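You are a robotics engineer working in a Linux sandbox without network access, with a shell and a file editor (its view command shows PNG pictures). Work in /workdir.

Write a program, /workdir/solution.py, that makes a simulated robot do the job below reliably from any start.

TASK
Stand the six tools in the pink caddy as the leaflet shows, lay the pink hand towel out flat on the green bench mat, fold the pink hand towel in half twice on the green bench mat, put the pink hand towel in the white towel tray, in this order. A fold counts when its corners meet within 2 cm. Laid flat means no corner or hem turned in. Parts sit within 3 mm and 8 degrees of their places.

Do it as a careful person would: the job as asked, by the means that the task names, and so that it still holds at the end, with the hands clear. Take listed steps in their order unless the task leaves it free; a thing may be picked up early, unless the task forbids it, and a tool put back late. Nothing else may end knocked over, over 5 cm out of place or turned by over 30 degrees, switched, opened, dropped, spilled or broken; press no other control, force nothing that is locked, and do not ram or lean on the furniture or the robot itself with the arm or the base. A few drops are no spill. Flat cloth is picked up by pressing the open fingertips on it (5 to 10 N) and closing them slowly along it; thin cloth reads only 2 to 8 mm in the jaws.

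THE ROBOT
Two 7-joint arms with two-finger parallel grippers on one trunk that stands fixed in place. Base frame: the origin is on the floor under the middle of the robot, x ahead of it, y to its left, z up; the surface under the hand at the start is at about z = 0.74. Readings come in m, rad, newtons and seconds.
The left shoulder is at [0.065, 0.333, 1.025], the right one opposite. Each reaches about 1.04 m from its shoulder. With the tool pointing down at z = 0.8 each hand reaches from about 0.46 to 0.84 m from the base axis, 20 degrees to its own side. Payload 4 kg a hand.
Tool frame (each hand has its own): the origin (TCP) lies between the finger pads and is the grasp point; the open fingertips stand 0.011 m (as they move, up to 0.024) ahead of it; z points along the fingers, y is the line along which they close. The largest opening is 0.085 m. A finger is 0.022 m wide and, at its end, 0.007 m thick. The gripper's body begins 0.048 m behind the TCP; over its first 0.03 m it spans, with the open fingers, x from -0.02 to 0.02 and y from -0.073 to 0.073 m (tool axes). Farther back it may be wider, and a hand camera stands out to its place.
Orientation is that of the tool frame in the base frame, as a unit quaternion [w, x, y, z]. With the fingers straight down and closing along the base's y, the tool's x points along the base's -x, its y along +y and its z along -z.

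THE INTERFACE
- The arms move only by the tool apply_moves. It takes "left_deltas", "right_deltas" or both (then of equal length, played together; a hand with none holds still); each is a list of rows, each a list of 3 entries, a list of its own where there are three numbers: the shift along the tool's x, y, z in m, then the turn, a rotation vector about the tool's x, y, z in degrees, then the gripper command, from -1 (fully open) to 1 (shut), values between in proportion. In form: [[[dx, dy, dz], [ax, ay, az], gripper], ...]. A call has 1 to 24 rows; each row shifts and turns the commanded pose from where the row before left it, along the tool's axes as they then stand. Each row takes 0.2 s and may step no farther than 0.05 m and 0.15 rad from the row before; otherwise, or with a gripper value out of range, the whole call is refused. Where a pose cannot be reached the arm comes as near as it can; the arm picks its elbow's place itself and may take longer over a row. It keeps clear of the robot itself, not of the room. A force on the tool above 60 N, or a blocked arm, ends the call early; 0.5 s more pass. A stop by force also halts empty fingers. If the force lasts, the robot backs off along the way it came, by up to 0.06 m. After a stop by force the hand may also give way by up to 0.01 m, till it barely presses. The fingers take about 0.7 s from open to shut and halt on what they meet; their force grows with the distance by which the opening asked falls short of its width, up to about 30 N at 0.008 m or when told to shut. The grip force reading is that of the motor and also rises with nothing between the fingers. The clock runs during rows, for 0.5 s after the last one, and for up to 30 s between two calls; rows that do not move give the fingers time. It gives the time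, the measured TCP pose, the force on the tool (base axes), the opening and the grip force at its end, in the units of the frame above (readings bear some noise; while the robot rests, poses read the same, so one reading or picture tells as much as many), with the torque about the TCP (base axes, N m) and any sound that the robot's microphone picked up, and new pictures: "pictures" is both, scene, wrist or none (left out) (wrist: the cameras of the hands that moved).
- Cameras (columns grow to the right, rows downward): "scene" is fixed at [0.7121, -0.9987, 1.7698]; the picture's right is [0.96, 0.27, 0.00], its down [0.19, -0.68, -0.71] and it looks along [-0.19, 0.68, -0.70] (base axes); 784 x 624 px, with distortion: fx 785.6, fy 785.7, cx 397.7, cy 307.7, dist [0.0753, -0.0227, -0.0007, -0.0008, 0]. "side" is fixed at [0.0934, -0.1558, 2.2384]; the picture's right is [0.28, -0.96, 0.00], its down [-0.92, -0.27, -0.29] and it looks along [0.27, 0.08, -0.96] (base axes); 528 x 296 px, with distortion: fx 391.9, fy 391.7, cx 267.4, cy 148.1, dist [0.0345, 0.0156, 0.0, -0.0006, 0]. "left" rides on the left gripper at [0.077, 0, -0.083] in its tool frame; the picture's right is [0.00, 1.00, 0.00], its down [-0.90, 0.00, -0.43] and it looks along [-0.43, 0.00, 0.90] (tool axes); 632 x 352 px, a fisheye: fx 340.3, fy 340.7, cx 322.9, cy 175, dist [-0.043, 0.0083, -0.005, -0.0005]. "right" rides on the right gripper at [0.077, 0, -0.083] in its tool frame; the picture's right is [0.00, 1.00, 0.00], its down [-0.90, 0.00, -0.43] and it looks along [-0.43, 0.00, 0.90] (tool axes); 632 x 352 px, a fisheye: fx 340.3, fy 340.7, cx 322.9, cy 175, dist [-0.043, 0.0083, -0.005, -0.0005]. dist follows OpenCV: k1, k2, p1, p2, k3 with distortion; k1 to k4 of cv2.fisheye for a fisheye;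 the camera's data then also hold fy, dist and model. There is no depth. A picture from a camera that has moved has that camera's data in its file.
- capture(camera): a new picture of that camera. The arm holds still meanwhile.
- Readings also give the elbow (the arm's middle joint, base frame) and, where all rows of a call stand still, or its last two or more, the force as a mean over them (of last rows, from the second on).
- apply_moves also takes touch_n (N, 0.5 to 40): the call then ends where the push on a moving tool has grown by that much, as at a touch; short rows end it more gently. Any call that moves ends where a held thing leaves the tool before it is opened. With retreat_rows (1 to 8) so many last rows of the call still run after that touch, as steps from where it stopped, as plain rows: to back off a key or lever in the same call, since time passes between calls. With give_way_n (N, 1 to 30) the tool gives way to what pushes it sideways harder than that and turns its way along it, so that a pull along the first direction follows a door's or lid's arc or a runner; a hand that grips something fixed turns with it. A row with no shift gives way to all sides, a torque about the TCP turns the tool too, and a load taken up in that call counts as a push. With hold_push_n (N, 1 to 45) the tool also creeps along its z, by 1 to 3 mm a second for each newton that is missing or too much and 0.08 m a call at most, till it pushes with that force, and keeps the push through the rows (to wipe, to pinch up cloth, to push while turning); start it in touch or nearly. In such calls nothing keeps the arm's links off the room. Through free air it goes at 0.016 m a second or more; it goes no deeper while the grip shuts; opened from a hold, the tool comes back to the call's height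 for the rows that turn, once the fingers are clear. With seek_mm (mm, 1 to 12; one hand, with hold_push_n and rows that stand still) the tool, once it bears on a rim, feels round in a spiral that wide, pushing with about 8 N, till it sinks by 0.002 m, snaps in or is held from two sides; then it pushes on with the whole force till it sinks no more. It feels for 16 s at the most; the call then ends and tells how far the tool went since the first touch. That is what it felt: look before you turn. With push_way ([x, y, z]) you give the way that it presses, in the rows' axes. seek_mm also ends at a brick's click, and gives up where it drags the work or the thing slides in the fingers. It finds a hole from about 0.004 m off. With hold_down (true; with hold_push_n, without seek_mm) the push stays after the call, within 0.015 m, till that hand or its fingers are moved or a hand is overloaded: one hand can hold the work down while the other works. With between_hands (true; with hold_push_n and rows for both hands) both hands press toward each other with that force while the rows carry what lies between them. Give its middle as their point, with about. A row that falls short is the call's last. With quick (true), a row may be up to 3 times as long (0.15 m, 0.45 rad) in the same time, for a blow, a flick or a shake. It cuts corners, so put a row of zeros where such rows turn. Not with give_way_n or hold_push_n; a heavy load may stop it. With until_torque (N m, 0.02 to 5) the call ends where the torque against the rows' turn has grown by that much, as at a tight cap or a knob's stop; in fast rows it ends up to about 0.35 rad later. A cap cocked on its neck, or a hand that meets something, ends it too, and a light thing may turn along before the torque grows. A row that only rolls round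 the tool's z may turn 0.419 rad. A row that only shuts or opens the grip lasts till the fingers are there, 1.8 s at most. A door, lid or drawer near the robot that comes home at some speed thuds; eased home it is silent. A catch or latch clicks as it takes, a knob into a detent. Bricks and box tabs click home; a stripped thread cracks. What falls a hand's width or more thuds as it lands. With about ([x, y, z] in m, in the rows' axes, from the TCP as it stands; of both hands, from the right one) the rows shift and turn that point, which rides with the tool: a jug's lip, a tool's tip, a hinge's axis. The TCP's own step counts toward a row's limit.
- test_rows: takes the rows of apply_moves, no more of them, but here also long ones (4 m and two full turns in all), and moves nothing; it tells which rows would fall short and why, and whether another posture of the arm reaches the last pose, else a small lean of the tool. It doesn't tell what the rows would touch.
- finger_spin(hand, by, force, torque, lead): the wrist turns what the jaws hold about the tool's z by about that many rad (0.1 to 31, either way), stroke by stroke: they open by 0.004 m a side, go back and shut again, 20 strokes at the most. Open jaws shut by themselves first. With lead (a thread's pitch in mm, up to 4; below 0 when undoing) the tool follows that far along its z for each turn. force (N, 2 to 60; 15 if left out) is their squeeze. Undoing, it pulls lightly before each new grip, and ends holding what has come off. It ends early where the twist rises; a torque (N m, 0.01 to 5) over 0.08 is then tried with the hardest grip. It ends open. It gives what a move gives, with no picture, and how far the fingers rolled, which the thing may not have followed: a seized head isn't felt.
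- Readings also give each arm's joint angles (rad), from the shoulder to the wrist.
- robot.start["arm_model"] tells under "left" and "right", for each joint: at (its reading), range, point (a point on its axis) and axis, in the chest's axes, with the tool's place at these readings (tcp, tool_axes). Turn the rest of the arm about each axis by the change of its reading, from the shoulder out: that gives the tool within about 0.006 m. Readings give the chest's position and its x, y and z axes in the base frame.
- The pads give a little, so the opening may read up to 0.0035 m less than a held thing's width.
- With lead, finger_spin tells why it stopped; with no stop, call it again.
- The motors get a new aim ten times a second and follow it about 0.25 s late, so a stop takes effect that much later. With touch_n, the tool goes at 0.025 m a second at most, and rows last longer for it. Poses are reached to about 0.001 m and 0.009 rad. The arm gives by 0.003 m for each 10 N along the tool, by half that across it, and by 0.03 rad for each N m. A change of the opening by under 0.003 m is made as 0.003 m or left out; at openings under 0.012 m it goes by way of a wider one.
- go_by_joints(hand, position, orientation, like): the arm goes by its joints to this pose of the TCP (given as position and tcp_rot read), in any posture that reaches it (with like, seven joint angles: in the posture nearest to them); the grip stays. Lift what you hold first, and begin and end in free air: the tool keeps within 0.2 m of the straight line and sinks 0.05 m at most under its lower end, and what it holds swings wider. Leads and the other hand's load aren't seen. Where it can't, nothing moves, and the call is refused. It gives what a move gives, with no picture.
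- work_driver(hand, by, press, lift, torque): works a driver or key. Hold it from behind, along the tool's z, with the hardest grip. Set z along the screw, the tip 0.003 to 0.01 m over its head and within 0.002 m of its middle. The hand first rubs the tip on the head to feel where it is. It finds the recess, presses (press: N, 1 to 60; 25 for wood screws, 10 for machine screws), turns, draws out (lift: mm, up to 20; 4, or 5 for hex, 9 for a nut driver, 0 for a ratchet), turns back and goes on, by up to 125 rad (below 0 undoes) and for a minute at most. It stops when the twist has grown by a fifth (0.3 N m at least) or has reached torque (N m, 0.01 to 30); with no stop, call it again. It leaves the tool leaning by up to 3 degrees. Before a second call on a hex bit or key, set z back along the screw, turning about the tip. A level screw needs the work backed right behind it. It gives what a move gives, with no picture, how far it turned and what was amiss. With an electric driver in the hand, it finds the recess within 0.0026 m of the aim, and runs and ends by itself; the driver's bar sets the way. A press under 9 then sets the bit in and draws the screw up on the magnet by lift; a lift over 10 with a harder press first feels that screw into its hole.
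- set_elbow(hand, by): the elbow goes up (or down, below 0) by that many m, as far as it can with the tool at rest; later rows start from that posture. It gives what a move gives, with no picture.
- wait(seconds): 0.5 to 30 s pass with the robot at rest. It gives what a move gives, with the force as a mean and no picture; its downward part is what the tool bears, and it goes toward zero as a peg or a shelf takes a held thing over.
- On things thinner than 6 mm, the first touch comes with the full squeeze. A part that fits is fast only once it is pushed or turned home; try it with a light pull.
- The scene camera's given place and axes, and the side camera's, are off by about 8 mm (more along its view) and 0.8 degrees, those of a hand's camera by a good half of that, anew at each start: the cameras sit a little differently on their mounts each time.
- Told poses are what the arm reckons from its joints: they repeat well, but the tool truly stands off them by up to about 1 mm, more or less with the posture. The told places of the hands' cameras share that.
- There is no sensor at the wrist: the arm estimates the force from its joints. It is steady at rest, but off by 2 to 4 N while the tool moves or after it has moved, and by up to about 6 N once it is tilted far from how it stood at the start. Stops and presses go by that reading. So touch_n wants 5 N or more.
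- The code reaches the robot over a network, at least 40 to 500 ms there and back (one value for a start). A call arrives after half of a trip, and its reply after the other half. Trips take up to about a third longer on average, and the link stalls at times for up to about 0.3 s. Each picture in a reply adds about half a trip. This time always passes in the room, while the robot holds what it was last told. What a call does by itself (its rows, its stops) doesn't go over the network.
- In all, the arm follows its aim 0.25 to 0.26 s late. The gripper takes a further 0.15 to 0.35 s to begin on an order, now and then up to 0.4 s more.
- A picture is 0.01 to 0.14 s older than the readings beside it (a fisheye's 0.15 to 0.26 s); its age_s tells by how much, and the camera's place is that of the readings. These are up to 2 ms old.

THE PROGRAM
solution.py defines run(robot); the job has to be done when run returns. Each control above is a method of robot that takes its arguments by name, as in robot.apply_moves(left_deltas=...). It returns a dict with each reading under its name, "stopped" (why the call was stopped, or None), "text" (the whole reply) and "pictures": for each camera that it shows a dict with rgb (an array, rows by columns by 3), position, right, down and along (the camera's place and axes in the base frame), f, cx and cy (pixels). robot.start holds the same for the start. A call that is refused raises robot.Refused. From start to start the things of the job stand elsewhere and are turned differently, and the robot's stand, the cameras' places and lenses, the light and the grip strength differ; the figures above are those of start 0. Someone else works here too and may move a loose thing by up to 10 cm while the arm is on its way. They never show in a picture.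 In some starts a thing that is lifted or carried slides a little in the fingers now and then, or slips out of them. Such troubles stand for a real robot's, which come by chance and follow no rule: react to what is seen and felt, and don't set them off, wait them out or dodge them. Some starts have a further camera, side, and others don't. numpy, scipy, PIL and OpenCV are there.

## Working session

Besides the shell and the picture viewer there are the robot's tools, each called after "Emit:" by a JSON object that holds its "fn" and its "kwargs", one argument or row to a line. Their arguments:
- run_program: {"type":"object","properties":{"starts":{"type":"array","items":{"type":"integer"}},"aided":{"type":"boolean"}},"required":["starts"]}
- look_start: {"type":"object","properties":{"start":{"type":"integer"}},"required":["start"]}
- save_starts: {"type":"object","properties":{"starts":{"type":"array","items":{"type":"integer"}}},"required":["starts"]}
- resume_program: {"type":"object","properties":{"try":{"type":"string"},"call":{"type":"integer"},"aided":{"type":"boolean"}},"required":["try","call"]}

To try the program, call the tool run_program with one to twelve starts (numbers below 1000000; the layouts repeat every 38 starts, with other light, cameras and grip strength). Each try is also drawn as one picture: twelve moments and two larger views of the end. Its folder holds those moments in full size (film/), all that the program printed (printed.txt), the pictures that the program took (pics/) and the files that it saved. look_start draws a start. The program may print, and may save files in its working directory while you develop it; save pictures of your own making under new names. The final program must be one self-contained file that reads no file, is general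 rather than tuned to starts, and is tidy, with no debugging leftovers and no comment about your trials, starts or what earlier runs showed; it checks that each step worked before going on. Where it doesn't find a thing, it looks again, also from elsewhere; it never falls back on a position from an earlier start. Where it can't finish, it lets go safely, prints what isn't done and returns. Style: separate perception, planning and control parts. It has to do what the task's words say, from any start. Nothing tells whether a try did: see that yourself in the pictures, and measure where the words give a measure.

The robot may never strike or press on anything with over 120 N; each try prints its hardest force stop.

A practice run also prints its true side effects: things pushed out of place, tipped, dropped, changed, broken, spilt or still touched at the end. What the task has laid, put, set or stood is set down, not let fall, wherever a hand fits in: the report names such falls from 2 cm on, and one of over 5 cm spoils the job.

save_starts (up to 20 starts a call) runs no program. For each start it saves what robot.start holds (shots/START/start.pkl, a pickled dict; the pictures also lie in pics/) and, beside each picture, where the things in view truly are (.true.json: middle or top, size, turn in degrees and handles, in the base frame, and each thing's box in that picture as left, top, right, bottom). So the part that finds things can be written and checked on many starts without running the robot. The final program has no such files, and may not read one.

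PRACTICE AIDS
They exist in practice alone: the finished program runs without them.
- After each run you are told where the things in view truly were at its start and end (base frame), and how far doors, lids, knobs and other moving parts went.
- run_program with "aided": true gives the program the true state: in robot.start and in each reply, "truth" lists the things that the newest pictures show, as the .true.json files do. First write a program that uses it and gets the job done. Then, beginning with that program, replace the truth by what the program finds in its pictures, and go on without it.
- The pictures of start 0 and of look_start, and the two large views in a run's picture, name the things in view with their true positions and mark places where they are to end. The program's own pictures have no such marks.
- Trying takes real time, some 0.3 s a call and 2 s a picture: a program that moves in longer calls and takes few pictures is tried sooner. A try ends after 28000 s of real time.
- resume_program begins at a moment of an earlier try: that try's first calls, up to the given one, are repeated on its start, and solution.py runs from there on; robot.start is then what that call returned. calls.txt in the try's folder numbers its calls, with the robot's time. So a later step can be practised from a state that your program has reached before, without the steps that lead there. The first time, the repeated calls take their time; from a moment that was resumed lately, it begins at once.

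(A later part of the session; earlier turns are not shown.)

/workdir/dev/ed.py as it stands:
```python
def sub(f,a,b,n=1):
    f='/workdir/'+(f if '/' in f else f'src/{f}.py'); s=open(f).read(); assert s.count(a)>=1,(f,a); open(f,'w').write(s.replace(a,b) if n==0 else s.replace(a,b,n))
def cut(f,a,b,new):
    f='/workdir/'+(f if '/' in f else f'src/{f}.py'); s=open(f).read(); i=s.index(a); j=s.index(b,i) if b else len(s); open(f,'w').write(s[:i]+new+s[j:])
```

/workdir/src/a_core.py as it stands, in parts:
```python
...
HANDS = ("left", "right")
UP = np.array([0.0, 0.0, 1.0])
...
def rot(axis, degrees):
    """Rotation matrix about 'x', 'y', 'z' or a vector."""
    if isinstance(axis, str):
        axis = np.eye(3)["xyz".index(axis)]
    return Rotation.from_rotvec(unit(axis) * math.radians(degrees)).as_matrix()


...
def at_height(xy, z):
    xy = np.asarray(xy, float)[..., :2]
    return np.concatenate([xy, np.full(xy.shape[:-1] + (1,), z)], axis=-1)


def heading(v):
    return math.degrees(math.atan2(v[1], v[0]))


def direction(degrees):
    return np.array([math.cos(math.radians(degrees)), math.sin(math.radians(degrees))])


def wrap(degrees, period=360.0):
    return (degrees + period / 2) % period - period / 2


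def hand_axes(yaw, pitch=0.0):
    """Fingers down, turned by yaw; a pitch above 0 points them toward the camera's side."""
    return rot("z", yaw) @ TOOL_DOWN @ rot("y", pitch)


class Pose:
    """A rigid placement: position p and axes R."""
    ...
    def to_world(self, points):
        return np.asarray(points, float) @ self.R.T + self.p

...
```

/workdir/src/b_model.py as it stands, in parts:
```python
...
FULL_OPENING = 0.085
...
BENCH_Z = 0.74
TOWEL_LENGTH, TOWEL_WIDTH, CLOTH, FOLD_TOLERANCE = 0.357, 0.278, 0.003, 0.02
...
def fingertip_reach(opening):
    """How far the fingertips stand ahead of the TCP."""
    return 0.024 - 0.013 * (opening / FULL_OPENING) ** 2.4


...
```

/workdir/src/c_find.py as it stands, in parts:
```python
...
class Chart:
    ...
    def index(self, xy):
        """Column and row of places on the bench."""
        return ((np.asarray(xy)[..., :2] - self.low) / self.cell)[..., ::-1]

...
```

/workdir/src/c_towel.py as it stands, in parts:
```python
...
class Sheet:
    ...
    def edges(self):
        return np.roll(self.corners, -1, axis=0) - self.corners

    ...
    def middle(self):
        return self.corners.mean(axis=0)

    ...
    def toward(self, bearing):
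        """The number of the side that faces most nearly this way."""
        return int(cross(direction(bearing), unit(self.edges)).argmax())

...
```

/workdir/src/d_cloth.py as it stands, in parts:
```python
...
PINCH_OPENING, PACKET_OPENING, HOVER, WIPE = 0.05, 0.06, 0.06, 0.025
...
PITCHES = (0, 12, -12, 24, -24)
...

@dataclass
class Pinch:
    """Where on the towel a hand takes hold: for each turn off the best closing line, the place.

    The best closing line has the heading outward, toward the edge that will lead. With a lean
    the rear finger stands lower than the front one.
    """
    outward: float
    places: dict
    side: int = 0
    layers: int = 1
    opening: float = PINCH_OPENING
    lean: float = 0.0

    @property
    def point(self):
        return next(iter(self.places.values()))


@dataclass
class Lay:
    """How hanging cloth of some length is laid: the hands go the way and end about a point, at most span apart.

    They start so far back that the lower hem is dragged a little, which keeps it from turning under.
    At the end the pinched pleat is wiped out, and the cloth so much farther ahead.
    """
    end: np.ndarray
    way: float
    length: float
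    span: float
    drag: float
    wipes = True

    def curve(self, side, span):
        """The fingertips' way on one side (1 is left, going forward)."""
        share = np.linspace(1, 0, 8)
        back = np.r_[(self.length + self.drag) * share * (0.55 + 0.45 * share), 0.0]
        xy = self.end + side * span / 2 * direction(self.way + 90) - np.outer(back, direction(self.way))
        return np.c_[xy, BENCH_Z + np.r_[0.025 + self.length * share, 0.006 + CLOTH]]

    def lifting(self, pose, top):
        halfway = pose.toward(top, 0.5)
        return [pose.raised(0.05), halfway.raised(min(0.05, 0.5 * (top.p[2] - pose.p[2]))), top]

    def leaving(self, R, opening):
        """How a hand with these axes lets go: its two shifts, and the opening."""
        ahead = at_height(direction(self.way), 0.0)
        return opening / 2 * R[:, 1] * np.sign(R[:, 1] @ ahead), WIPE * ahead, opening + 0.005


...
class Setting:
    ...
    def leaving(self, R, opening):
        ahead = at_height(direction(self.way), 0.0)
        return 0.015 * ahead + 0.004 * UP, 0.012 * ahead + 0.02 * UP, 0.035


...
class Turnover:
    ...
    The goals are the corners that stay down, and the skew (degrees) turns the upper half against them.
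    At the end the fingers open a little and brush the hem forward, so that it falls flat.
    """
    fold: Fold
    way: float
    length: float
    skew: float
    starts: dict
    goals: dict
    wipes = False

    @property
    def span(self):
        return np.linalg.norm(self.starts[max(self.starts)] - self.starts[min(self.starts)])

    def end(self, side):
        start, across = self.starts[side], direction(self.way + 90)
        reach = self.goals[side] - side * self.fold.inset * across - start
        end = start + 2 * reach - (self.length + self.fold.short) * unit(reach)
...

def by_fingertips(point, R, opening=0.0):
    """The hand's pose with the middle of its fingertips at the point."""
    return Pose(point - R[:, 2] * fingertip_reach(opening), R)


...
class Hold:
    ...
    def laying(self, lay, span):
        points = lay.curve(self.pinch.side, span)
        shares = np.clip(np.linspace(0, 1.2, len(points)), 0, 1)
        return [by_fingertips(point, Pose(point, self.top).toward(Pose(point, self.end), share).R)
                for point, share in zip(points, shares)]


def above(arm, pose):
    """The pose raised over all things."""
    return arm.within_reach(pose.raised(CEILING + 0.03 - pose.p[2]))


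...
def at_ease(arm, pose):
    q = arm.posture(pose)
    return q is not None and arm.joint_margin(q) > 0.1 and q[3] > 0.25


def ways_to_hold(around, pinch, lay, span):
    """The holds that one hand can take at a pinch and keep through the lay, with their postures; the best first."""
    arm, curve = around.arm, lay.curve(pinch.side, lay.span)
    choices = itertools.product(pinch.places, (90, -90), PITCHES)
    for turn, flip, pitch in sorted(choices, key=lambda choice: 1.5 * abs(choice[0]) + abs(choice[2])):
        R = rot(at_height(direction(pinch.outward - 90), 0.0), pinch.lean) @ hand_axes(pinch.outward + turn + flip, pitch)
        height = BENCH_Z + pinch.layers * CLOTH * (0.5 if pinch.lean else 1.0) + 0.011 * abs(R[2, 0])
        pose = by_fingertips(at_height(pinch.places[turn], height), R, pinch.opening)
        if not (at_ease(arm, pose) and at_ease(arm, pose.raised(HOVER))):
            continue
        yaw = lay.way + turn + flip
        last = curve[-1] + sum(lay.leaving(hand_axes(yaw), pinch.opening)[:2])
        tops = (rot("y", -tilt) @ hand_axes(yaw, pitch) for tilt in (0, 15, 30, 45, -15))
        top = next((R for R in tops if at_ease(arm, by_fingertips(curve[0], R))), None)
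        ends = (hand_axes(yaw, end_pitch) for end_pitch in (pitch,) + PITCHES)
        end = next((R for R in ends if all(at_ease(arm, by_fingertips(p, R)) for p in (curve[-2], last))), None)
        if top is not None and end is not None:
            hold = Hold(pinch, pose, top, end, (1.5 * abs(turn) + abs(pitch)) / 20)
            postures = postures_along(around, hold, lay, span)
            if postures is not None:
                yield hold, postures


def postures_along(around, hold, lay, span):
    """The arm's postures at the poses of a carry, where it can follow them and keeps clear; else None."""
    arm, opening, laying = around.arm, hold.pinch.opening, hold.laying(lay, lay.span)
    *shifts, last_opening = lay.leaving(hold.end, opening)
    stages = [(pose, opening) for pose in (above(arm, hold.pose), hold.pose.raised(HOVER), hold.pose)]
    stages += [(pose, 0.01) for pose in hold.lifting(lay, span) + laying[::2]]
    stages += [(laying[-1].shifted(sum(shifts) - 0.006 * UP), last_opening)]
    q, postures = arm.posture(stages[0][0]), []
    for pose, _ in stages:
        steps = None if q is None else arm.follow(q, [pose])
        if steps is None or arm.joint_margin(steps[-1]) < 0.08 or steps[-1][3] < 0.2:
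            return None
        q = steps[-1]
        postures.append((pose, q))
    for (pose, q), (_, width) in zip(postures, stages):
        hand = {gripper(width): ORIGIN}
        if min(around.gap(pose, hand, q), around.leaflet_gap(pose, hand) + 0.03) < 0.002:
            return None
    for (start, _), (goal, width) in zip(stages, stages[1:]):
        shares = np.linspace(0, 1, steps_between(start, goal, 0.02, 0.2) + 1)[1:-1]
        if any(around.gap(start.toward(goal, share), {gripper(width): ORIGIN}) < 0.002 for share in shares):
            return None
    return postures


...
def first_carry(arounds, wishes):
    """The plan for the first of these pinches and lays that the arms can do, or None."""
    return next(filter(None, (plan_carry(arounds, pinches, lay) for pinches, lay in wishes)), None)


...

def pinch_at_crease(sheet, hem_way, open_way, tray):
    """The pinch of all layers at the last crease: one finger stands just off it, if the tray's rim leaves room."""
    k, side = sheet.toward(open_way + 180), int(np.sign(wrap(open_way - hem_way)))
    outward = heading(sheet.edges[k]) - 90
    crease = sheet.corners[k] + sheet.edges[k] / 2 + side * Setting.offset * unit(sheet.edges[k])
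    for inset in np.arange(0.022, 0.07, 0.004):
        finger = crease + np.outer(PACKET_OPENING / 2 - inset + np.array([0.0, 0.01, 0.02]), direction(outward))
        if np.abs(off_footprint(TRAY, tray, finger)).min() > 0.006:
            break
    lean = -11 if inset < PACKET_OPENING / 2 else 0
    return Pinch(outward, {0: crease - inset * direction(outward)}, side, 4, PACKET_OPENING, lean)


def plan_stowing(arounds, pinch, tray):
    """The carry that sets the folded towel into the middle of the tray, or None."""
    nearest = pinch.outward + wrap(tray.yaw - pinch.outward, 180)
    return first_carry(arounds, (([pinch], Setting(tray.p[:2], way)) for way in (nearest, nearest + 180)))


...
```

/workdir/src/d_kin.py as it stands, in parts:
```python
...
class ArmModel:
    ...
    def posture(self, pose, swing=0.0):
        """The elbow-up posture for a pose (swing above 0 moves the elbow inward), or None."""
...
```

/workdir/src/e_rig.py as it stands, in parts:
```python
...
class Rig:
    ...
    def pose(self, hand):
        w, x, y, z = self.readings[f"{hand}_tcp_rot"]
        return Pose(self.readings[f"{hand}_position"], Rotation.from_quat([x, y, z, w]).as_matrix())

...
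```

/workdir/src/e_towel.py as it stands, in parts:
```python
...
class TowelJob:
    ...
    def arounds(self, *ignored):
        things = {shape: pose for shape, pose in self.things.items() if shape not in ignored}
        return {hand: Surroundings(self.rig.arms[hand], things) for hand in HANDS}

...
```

View /workdir/view/v.png

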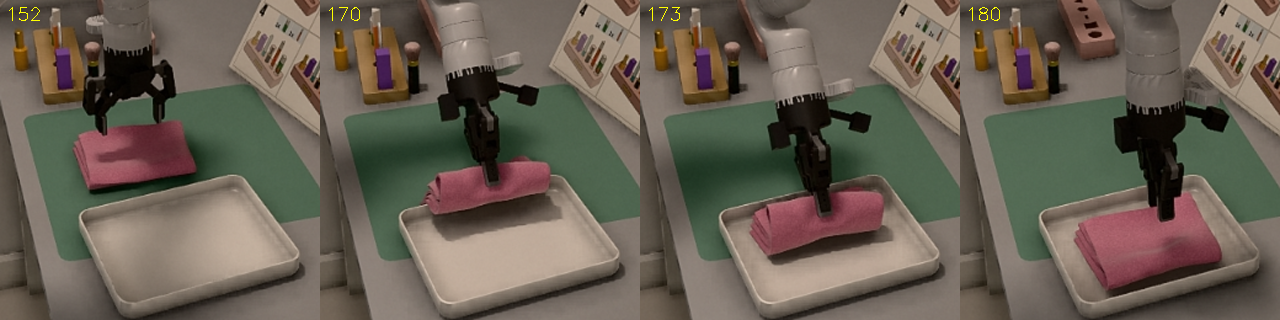

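```bash
cd /workdir; python3 - <<'EOF'
import sys; sys.path.insert(0,'dev')
from ed import sub, cut
f='src/d_cloth.py'
cut(f,'@dataclass\nclass Setting:','    def leaving(self, R, opening):\n        ahead = at_height(direction(self.way), 0.0)\n        return 0.015','''@dataclass
class Stowing:
    """How the folded towel is drawn by its crease over the tray's rim, to lie about a middle.

    The hand leans back meanwhile. This keeps the bend that the layers have at the pinch, so they do not shear.
    """
    middle: np.ndarray
    way: float
    lean: float
    span, wipes, tilts = 0.0, False, (0,)

    @property
    def leans(self):
        return self.lean * np.array([1, 1, 1, 1, 0.7, 0.3])

    def curve(self, side, span):
        ahead = [-0.112, -0.062, -0.032, -0.007, 0.018, 0.04]
        height = np.array([0.07, 0.07, 0.065, 0.052, 0.038, 0.028])
        return np.c_[self.middle + np.outer(ahead, direction(self.way)), BENCH_Z + height]

    def lifting(self, pose, top):
        R = leaning(pose.R, heading(pose.R[:2, 1] * np.sign(pose.R[:2, 1] @ direction(self.way))), 0.8 * self.lean)
        return [by_fingertips(pose.to_world(UP * fingertip_reach(0.0)) + 0.055 * UP, R), top]

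''')
sub(f,'''    drag: float
    wipes = True
''','''    drag: float
    wipes, tilts, leans = True, (0, 15, 30, 45, -15), (0,) * 9
''')
sub(f,'''    goals: dict
    wipes = False
''','''    goals: dict
    wipes, tilts, leans = False, Lay.tilts, Lay.leans
''')
sub(f,'''def by_fingertips(point''','''def leaning(R, way, lean):
    """These axes of a hand, with its fingers turned toward the way by so many degrees."""
    return rot(at_height(direction(way - 90), 0.0), lean) @ R


def by_fingertips(point''')
sub(f,'''        return [by_fingertips(point, Pose(point, self.top).toward(Pose(point, self.end), share).R)
                for point, share in zip(points, shares)]''','''        axes = (Pose(np.zeros(3), self.top).toward(Pose(np.zeros(3), self.end), share).R for share in shares)
        return [by_fingertips(point, leaning(R, lay.way, lean)) for point, R, lean in zip(points, axes, lay.leans)]''')
sub(f,'''    choices = itertools.product(pinch.places''','''
    def suits(R, k, shift=0.0):
        return at_ease(arm, by_fingertips(curve[k] + shift, leaning(R, lay.way, lay.leans[k])))

    choices = itertools.product(pinch.places''')
sub(f,'''rot(at_height(direction(pinch.outward - 90), 0.0), pinch.lean) @ hand_axes(pinch.outward + turn + flip, pitch)''','''leaning(hand_axes(pinch.outward + turn + flip, pitch), pinch.outward, pinch.lean)''')
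cut(f,'''        last = curve[-1] + sum(''','''        if top is not None and end''','''        beyond = sum(lay.leaving(hand_axes(yaw), pinch.opening)[:2])
        tops = (rot("y", -tilt) @ hand_axes(yaw, pitch) for tilt in lay.tilts)
        top = next((R for R in tops if suits(R, 0)), None)
        ends = (hand_axes(yaw, end_pitch) for end_pitch in (pitch,) + PITCHES)
        end = next((R for R in ends if suits(R, -2) and suits(R, -1, beyond)), None)
''')
sub(f,'for pose in hold.lifting(lay, span) + laying[::2]]','for pose in hold.lifting(lay, span) + laying[2::2]]')
s=open(f).read(); s=s[:s.index('def pinch_at_crease')]+'''def plan_stowing(arounds, sheet, open_way, tray):
    """The carry that takes the folded towel into the tray, if its last crease faces that way; or None.

    All layers are pinched, with one finger just off the crease.
    """
    k = sheet.toward(open_way + 180)
    outward = heading(sheet.edges[k]) - 90
    point = sheet.corners[k] + sheet.edges[k] / 2 - 0.022 * direction(outward)
    if abs(wrap(tray.yaw - outward)) > 35:
        return None
    pinch = Pinch(outward, {0: point}, 0, 4, PACKET_OPENING, -11)
    return first_carry(arounds, (([pinch], Stowing(tray.p[:2], tray.yaw, lean)) for lean in (38, 30, 20, 10)))


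def plan_sliding(arounds, sheet, hem_way, places, turn):
    """The hand and its poses that, pressing on the folded towel, slide it along the places and turn it; or None.

    It turns at the first of the places, which has the room for that.
    """
    stops = [(sheet.middle, 0.0)] + [(places[0], share * turn) for share in np.linspace(0, 1, 5)]
    stops += [(place, turn) for place in places[1:]]
    for pitch, hand, flip in itertools.product(PITCHES[:3], HANDS, (90, -90)):
        around, height = arounds[hand], BENCH_Z + 4 * CLOTH + 0.011 * abs(math.sin(math.radians(pitch)))
        path = [by_fingertips(at_height(place, height), hand_axes(hem_way + flip + turned, pitch), FULL_OPENING)
                for place, turned in stops]
        if postures_through(around, [(pose, FULL_OPENING) for pose in [above(around.arm, path[0])] + path]):
            return hand, path
    return None
'''
open(f,'w').write(s)
cut(f,'''    arm, opening, laying = around.arm, hold''','''    *shifts, last_opening''','''    arm, opening, laying = around.arm, hold.pinch.opening, hold.laying(lay, lay.span)
''')
sub(f,'''last_opening)]
    q, postures = arm.posture(stages[0][0]), []
''','''last_opening)]
    return postures_through(around, stages)


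def postures_through(around, stages):
    """The arm's postures at these poses and openings, where it can follow them and keeps clear; else None."""
    arm = around.arm
    q, postures = arm.posture(stages[0][0]), []
''')
sub(f,'''    """The arm's postures at the poses of a carry, where it can follow them and keeps clear; else None."""''','''    """The arm's postures at the poses of a carry, or None."""''')
EOF
cat dev/t12.py dev/all.sh; grep -n "def find_tray" -A25 src/c_find.py
```

```text
exec(open('/workdir/dev/L.py').read())
def poly(c):
    c=at_height(c,0); return points_along(c,np.roll(c,-1,0),0.002)[0][:,:2]
def desc(p): return 'NONE' if p is None else ' '.join(f"{h[0]}{wrap(H.pose.yaw+180):.0f}c{H.cost:.1f}" for h,H in p[0].items())+f" w{p[1].way:.0f}"
def draw(p): return float((np.mean([x.pinch.point for x in p[0].values()],0)-np.mean(list(p[1].starts.values()),0))@direction(p[1].way)) if p else 0
for s in (map(int,sys.argv[1:]) if sys.argv[1:] else range(28)):
    T=truth(s); W=true_world(T); D=load(s); A={h:ArmModel(D,h) for h in HANDS}; t0=time.time()
    for t in TOOLS: W[t]=socket(t,CADDY,W[CADDY])
    ar={h:Surroundings(A[h],W) for h in HANDS}; pl=plan_spread_place(W)
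    at={h:Surroundings(A[h],{k:v for k,v in W.items() if k is not TRAY}) for h in HANDS}
    R=rot('z',pl[1])[:2,:2]; sq=Sheet(poly(pl[0]+box(.357,.278)@R.T)); out=[]
    r=plan_folding(ar,sq,FIRST_FOLDS[0]); t1=time.time()
    if r:
        p,second=r; f=p[1]; mid=sq.middle+(.078-draw(p))*direction(f.way)
        h=sheet_at(mid,f.way,.178,.288); p2=plan_second_fold(ar,h,f.way,second); dr=draw(p2)
        out=[desc(p)+' d%.2f x%.2f'%(draw(p),mid[0]),desc(p2)+' d%.2f'%dr,desc(p3:=plan_stowing(at,pinch_at_crease(sheet_at(mid+(.05-dr)*direction(second),second,.14,.178),second+180,W[TRAY]),W[TRAY]))+(" tilt%.0f"%np.degrees(np.arccos(min(1,-[*p3[0].values()][0].top[2,2]))) if p3 else "")]
    print(s,W[MAT].p[:2].round(2),' | '.join(out),f"{t1-t0:.0f}s",flush=True)
#!/bin/bash
cd /workdir; (timeout 570 python3 $1 $(seq 0 2 27) > /tmp/a.txt 2>&1 &  timeout 570 python3 $1 $(seq 1 2 27) > /tmp/b.txt 2>&1; wait); sort -n /tmp/a.txt /tmp/b.txt | cut -c1-${2:-260}
73:def find_tray(view, mat):
74-    """The tray, by the thin bright line of its rim."""
75-    chart = bench_chart(mat, 0.0025)
76-    _, saturation, light = view.image_tones
77-    ridge = cv2.morphologyEx(np.log(light), cv2.MORPH_TOPHAT, np.ones((7, 7), np.uint8))
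78-    ridge = np.minimum(ridge / 0.1, 1.0) * (saturation < 0.15) * (light > 0.7) * view.usable
79-    evidence = sample(ridge.astype(np.float32), view.project(at_height(chart.xy, BENCH_Z + TRAY.height)))
80-    pose, score = best_stamp(TRAY, evidence, chart, np.arange(-90, 90, 1.5), 0.004, 0.012)
81-    return pose if score > 0.25 else None
82-
83-
84-def likeness(tool, feet, axis, views):
85-    """How well the views show a tool with its foot at each of these places and its top along the axis."""
86-    score = {solid.colour: np.zeros(len(feet)) for solid in tool.solids}
87-    count = {solid.colour: np.zeros(len(feet)) for solid in tool.solids}
88-    for view in views:
89-        front = view.pose.p - feet - axis * tool.height / 2
90-        front = unit(front - (front @ axis)[:, None] * axis)
91-        side = np.cross(axis, front)
92-        for solid in tool.solids:
93-            near, far = solid.offsets[:-2].min(), np.linalg.norm(solid.corners[:, :2], axis=1).max() + 0.004
94-            probes = [(feet + z * axis + near * front, [feet + z * axis + sign * far * side for sign in (-1, 1)], 1)
95-                      for z in np.arange(solid.z0 + 0.004, solid.z1, 0.008)]
96-            if solid is tool.solids[-1]:
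97-                top = feet + tool.height * axis
98-                probes.append((top, [top - far * front + 0.003 * axis], 3))
```

```bash
cd /workdir; sed -n 1,117p src/d_plan.py; sed -n 1,72p src/c_find.py; grep -n "def off_footprint" -A8 src/*.py; grep -n "def without" -A5 src/*.py; cat dev/L.py
```

```text
# ---------------------------------------------------------------- keeping clear

AMPLE = 0.03
CEILING = BENCH_Z + CADDY_FLOOR + max(tool.height for tool in TOOLS) + 0.025
ORIGIN = Pose(np.zeros(3))


def lowest(load, pose):
    """The height of the lowest point of a load (shapes with their poses in the hand's frame)."""
    return min((pose @ place).to_world(shape.wireframe)[:, 2].min() for shape, place in load.items())


def gap_between(shape, pose, other, other_pose):
    """The least distance between two things, up to AMPLE."""
    relative = other_pose.inverse() @ pose
    points = relative.to_world(shape.wireframe)
    low, high = other.wireframe.min(axis=0) - 0.05, other.wireframe.max(axis=0) + 0.05
    points = points[((points > low) & (points < high)).all(axis=1)]
    if not len(points):
        return AMPLE
    return min(AMPLE, other.gaps(points).min(), shape.gaps(relative.to_local(other.wireframe)).min())


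class Surroundings:
    """What one arm has to keep clear of: things, furniture and the other arm."""

    def __init__(self, arm, things, other_arm=None, other_joints=None):
        self.arm, self.mat, self.things = arm, things[MAT], without(things)
        self.other_balls = other_arm and other_arm.balls(other_joints)
        self.other_hand = other_arm and other_arm.forward(other_joints)[0]

    def fixed_gap(self, points, radii=0.0):
        return min((FURNITURE.gaps(self.mat.to_local(points)) - radii).min(), (ROBOT_STAND.gaps(points) - radii).min())

    def gap(self, pose, load, q=None, ignore=()):
        """The least distance from the hand and its load, and with q from the arm, to anything."""
        gaps = [AMPLE]
        for shape, place in load.items():
            gaps.append(self.fixed_gap((pose @ place).to_world(shape.wireframe)))
            gaps += [gap_between(shape, pose @ place, *thing) for thing in self.things.items() if thing[0] not in ignore]
            if self.other_hand:
                gaps.append(gap_between(shape, pose @ place, gripper(FULL_OPENING), self.other_hand))
        if q is not None:
            centres, radii = self.arm.balls(q)
            gaps.append(self.fixed_gap(centres[4:], radii[4:]))
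            if self.other_balls:
                gaps.append(gap_of_balls((centres, radii), self.other_balls))
        return min(gaps)

    def leaflet_gap(self, pose, load):
        return min(LEAFLET_SPACE.gaps(self.mat.to_local((pose @ place).to_world(shape.wireframe))).min()
                   for shape, place in load.items())

    def ascent(self, pose, load, extra=0.0):
        """Poses that lead from this one up to where the hand and its load pass over everything."""
        rise = CEILING + extra - lowest(load, pose)
        heights = np.linspace(0, rise, math.ceil(rise / 0.025) + 1)[1:] if rise > 0.005 else []
        return [self.arm.within_reach(pose.raised(height)) for height in heights]


def gap_of_balls(first, second):
    distances = np.linalg.norm(first[0][:, None] - second[0][None], axis=-1)
    return (distances - first[1][:, None] - second[1][None]).min()


@dataclass
class Route:
    """Straight moves up, a swing of the joints (or a straight move) to above the goal, straight moves down."""
    up: list
    over: Pose
    posture: np.ndarray
    down: list
    gap: float
    straight: bool


def plan_route(around, start, q, goal, load):
    """The clearest way from the start, with the joints at q, to the goal; None if there is none."""
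    arm, best = around.arm, None
    for swing, extra in itertools.product((0.0, 0.5, -0.5), (0.0, 0.04, 0.1)):
        up, down = around.ascent(start, load, extra), ([goal] + around.ascent(goal, load, extra))[::-1]
        lifted, posture = [q] + (arm.follow(q, up) or []), arm.posture(down[0], swing)
        if posture is None or arm.follow(posture, down[1:]) is None:
            continue
        count = math.ceil(np.abs(posture - lifted[-1]).max() / 0.15) + 2
        gap = AMPLE
        for q_now in np.linspace(lifted[-1], posture, count)[1:]:
            pose = arm.forward(q_now)[0]
            gap = min(gap, around.gap(pose, load, q_now), lowest(load, pose) - BENCH_Z - 0.05,
                      max(around.leaflet_gap(pose, load), 0.0) + 0.008)
        if best is None or gap > best.gap + 0.003:
            best = Route(up, down[0], posture, down[1:], gap, np.abs(posture - lifted[-1]).max() < 0.25)
        if gap > 0.012:
            break
    return best


def plan_journey(around, start, q, goal, load):
    """A clear route to the goal, or two by way of the open air over the mat; else None."""
    def clear(route):
        return route is not None and route.gap > 0.002

    direct = plan_route(around, start, q, goal, load)
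    if clear(direct):
        return [direct]
    side = np.sign(around.arm.shoulder[1])
    for y, x, share in itertools.product((0.2, 0.05), (-0.05, 0.05), (0.0, 1.0)):
        stop = Pose(around.mat.p + [x, side * y, 0.3], start.toward(goal, share).R)
        first = plan_route(around, start, q, stop, load)
        second = plan_route(around, first.over, first.posture, goal, load) if clear(first) else None
        if clear(second):
            return [first, second]
    return None




# ---------------------------------------------------------------- finding things


class Chart:
    """A grid over a part of the bench; rows run along x, columns along y."""

    def __init__(self, low, high, cell):
        self.low, self.cell = np.array(low[:2], float), cell
        self.xy = np.moveaxis(np.mgrid[low[0]:high[0]:cell, low[1]:high[1]:cell], 0, -1)

    def index(self, xy):
        """Column and row of places on the bench."""
        return ((np.asarray(xy)[..., :2] - self.low) / self.cell)[..., ::-1]

    def place(self, index):
        return self.low + np.asarray(index, float)[..., ::-1] * self.cell

    def shows(self, views, colours, z):
        points = at_height(self.xy, z)
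        return np.max([view.shows(colour, points) for view in views for colour in colours], axis=0)


def bench_chart(mat, cell):
    return Chart(mat.p[:2] + [BENCH_FRONT - 0.02, -0.75], mat.p[:2] + [0.26, 0.63], cell)


def off_footprint(shape, pose, xy):
    """How far places on the bench lie outside an upright thing's footprint; below 0 inside."""
    solid = shape.solids[0]
    return (pose.to_local(at_height(xy, 0.0))[..., :2] @ solid.normals[:-2, :2].T - solid.offsets[:-2]).max(axis=-1)


def best_stamp(shape, evidence, chart, yaws, band, ring):
    """Where the footprint has most evidence in a band inside its rim and least in a ring outside.

    Gives the pose and the difference of the two means.
    """
    count = math.ceil((np.linalg.norm(shape.footprint, axis=1).max() + ring) / chart.cell)
    stamp = np.moveaxis(np.mgrid[-count:count + 1, -count:count + 1], 0, -1) * chart.cell
    best = (None, -np.inf)
    for yaw in yaws:
        depth = off_footprint(shape, upright((0, 0), 0, yaw), stamp)
        inside, outside = ramp(depth, -band, 0, chart.cell), ramp(depth, 0, ring, chart.cell)
        kernel = (inside / inside.sum() - outside / outside.sum()).astype(np.float32)
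        score = cv2.filter2D(evidence.astype(np.float32), -1, kernel, borderType=cv2.BORDER_CONSTANT)
        cell = np.unravel_index(score.argmax(), score.shape)
        if score[cell] > best[1]:
            best = (upright(chart.xy[cell], BENCH_Z, yaw), float(score[cell]))
    return best


def find_mat(views):
    chart = Chart((0.0, -0.8), (1.2, 0.8), 0.005)
    pose, score = best_stamp(MAT, chart.shows(views, ("mat", "towel"), BENCH_Z), chart, [0], 0.06, 0.04)
    return pose if score > 0.2 else None


def find_holder(shape, views, things):
    """The caddy or the board; its holes tell which way round it stands."""
    chart = bench_chart(things[MAT], 0.004)
    evidence = chart.shows(views, [shape.solids[0].colour], BENCH_Z + 0.7 * shape.height)
    pose, score = best_stamp(shape, evidence, chart, range(0, 180, 4), 0.025, 0.02)
    if score < 0.25:
        return None
    fits = [track(shape, pose @ Pose(np.zeros(3), rot("z", turn)), views, things, (12, 8, 5, 3, 2), (0.01, 0.01, 0.1))
            for turn in (0, 180)]
    pose, fit = max(fits, key=lambda found: found[1].met)
    return pose if fit.share > 0.25 else None


src/c_find.py:29:def off_footprint(shape, pose, xy):
src/c_find.py-30-    """How far places on the bench lie outside an upright thing's footprint; below 0 inside."""
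src/c_find.py-31-    solid = shape.solids[0]
src/c_find.py-32-    return (pose.to_local(at_height(xy, 0.0))[..., :2] @ solid.normals[:-2, :2].T - solid.offsets[:-2]).max(axis=-1)
src/c_find.py-33-
src/c_find.py-34-
src/c_find.py-35-def best_stamp(shape, evidence, chart, yaws, band, ring):
src/c_find.py-36-    """Where the footprint has most evidence in a band inside its rim and least in a ring outside.
src/c_find.py-37-
src/c_fit.py:124:def without(things, *shapes):
src/c_fit.py-125-    return {shape: pose for shape, pose in things.items() if shape not in shapes and shape is not MAT}
src/c_fit.py-126-
src/c_fit.py-127-
src/c_fit.py-128-def track(shape, pose, views, things, reaches=(8, 5, 3, 2), leeway=(0.004, 0.004, 0.1)):
src/c_fit.py-129-    """Refines the pose of a thing on the bench. Gives the pose and the fit."""
exec(open('/workdir/dev/lib.py').read())
cal=pickle.load(open('/workdir/dev/cal005.pkl','rb'))
TN={t.name:t for t in TOOLS}
def true_world(T):
    W={}
    for t in TOOLS:
        x=T.get(t.name)
        if x and not x['tilt']: W[t]=upright(x['centre'],x['foot_top_z'][0],x['yaw'])
    for sh,n in((CADDY,'manicure caddy'),(BOARD,'left manicure caddy parts board')): W[sh]=upright(T[n]['centre'],0.74,T[n]['yaw'])
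    W[MAT]=upright(T['green bench mat']['top'],0.74,0); W[TRAY]=upright(T['towel tray']['top'],0.74,T['towel tray']['yaw'])
    return W
def overlay(s,sc=2,im=None,col=(0,255,255)):
    if im is None: im=cv2.resize(s.view.rgb,None,fx=sc,fy=sc,interpolation=cv2.INTER_CUBIC)
    for pts,al,c,mid,h in expected_edges(s):
        for u in s.view.project(s.pose.to_world(pts),s.camera): cv2.circle(im,(int((u[0]+.5)*sc),int((u[1]+.5)*sc)),1 if sc>2 else 0,col,-1)
    return im
def draw(v,W,sc=2):
    im=None
    for sh,P in W.items(): im=overlay(Sighting(v,sh,P,without(W,sh)),sc,im)
    return im

def err(P,Q,per=360):
    if P is None: return 'None'
    return f"({(P.p[0]-Q.p[0])*1e3:.1f},{(P.p[1]-Q.p[1])*1e3:.1f},{(P.p[2]-Q.p[2])*1e3:.0f},{wrap(P.yaw-Q.yaw,per):.1f})"

def mkview(src):
    p,me,g,w,H=src; v=View(p,me,g)
    if H is not None: v.blank_out(gripper(w).solids[:6],Pose(*H),3)
    return v
def helds(pat):
    for f in sorted(glob.glob(f'/workdir/runs/{pat}_held.pkl')):
        d=pickle.load(open(f,'rb')); d['f']=f.split('/')[-2][:12]+'/'+f.split('/')[-1][:4]; d['tool']=TN[d['tool']]; d['held']=Pose(*d['held']); d['hand']=Pose(*d['hand']); yield d
def mount(run):
    l=[x for x in open(rundir(run)+'/log.txt') if ' calibrate' in x][0]; return np.array([float(t) for t in l.split('[')[1].split(']')[0].split()][:6])*1e-3
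def views(run,cam='left'):
    P=pics(run,cam); g=View(P[0]).grey; me=mount(run) if cam=='left' else None
    for p in P[1:]:
        v=View(p,me,g); v.file=p['file']; yield v
def crop(im,uv,half,sc):
    im=cv2.copyMakeBorder(im,half*sc,half*sc,half*sc,half*sc,0); x,y=int(uv[0]*sc),int(uv[1]*sc); return im[y:y+2*half*sc,x:x+2*half*sc]
```

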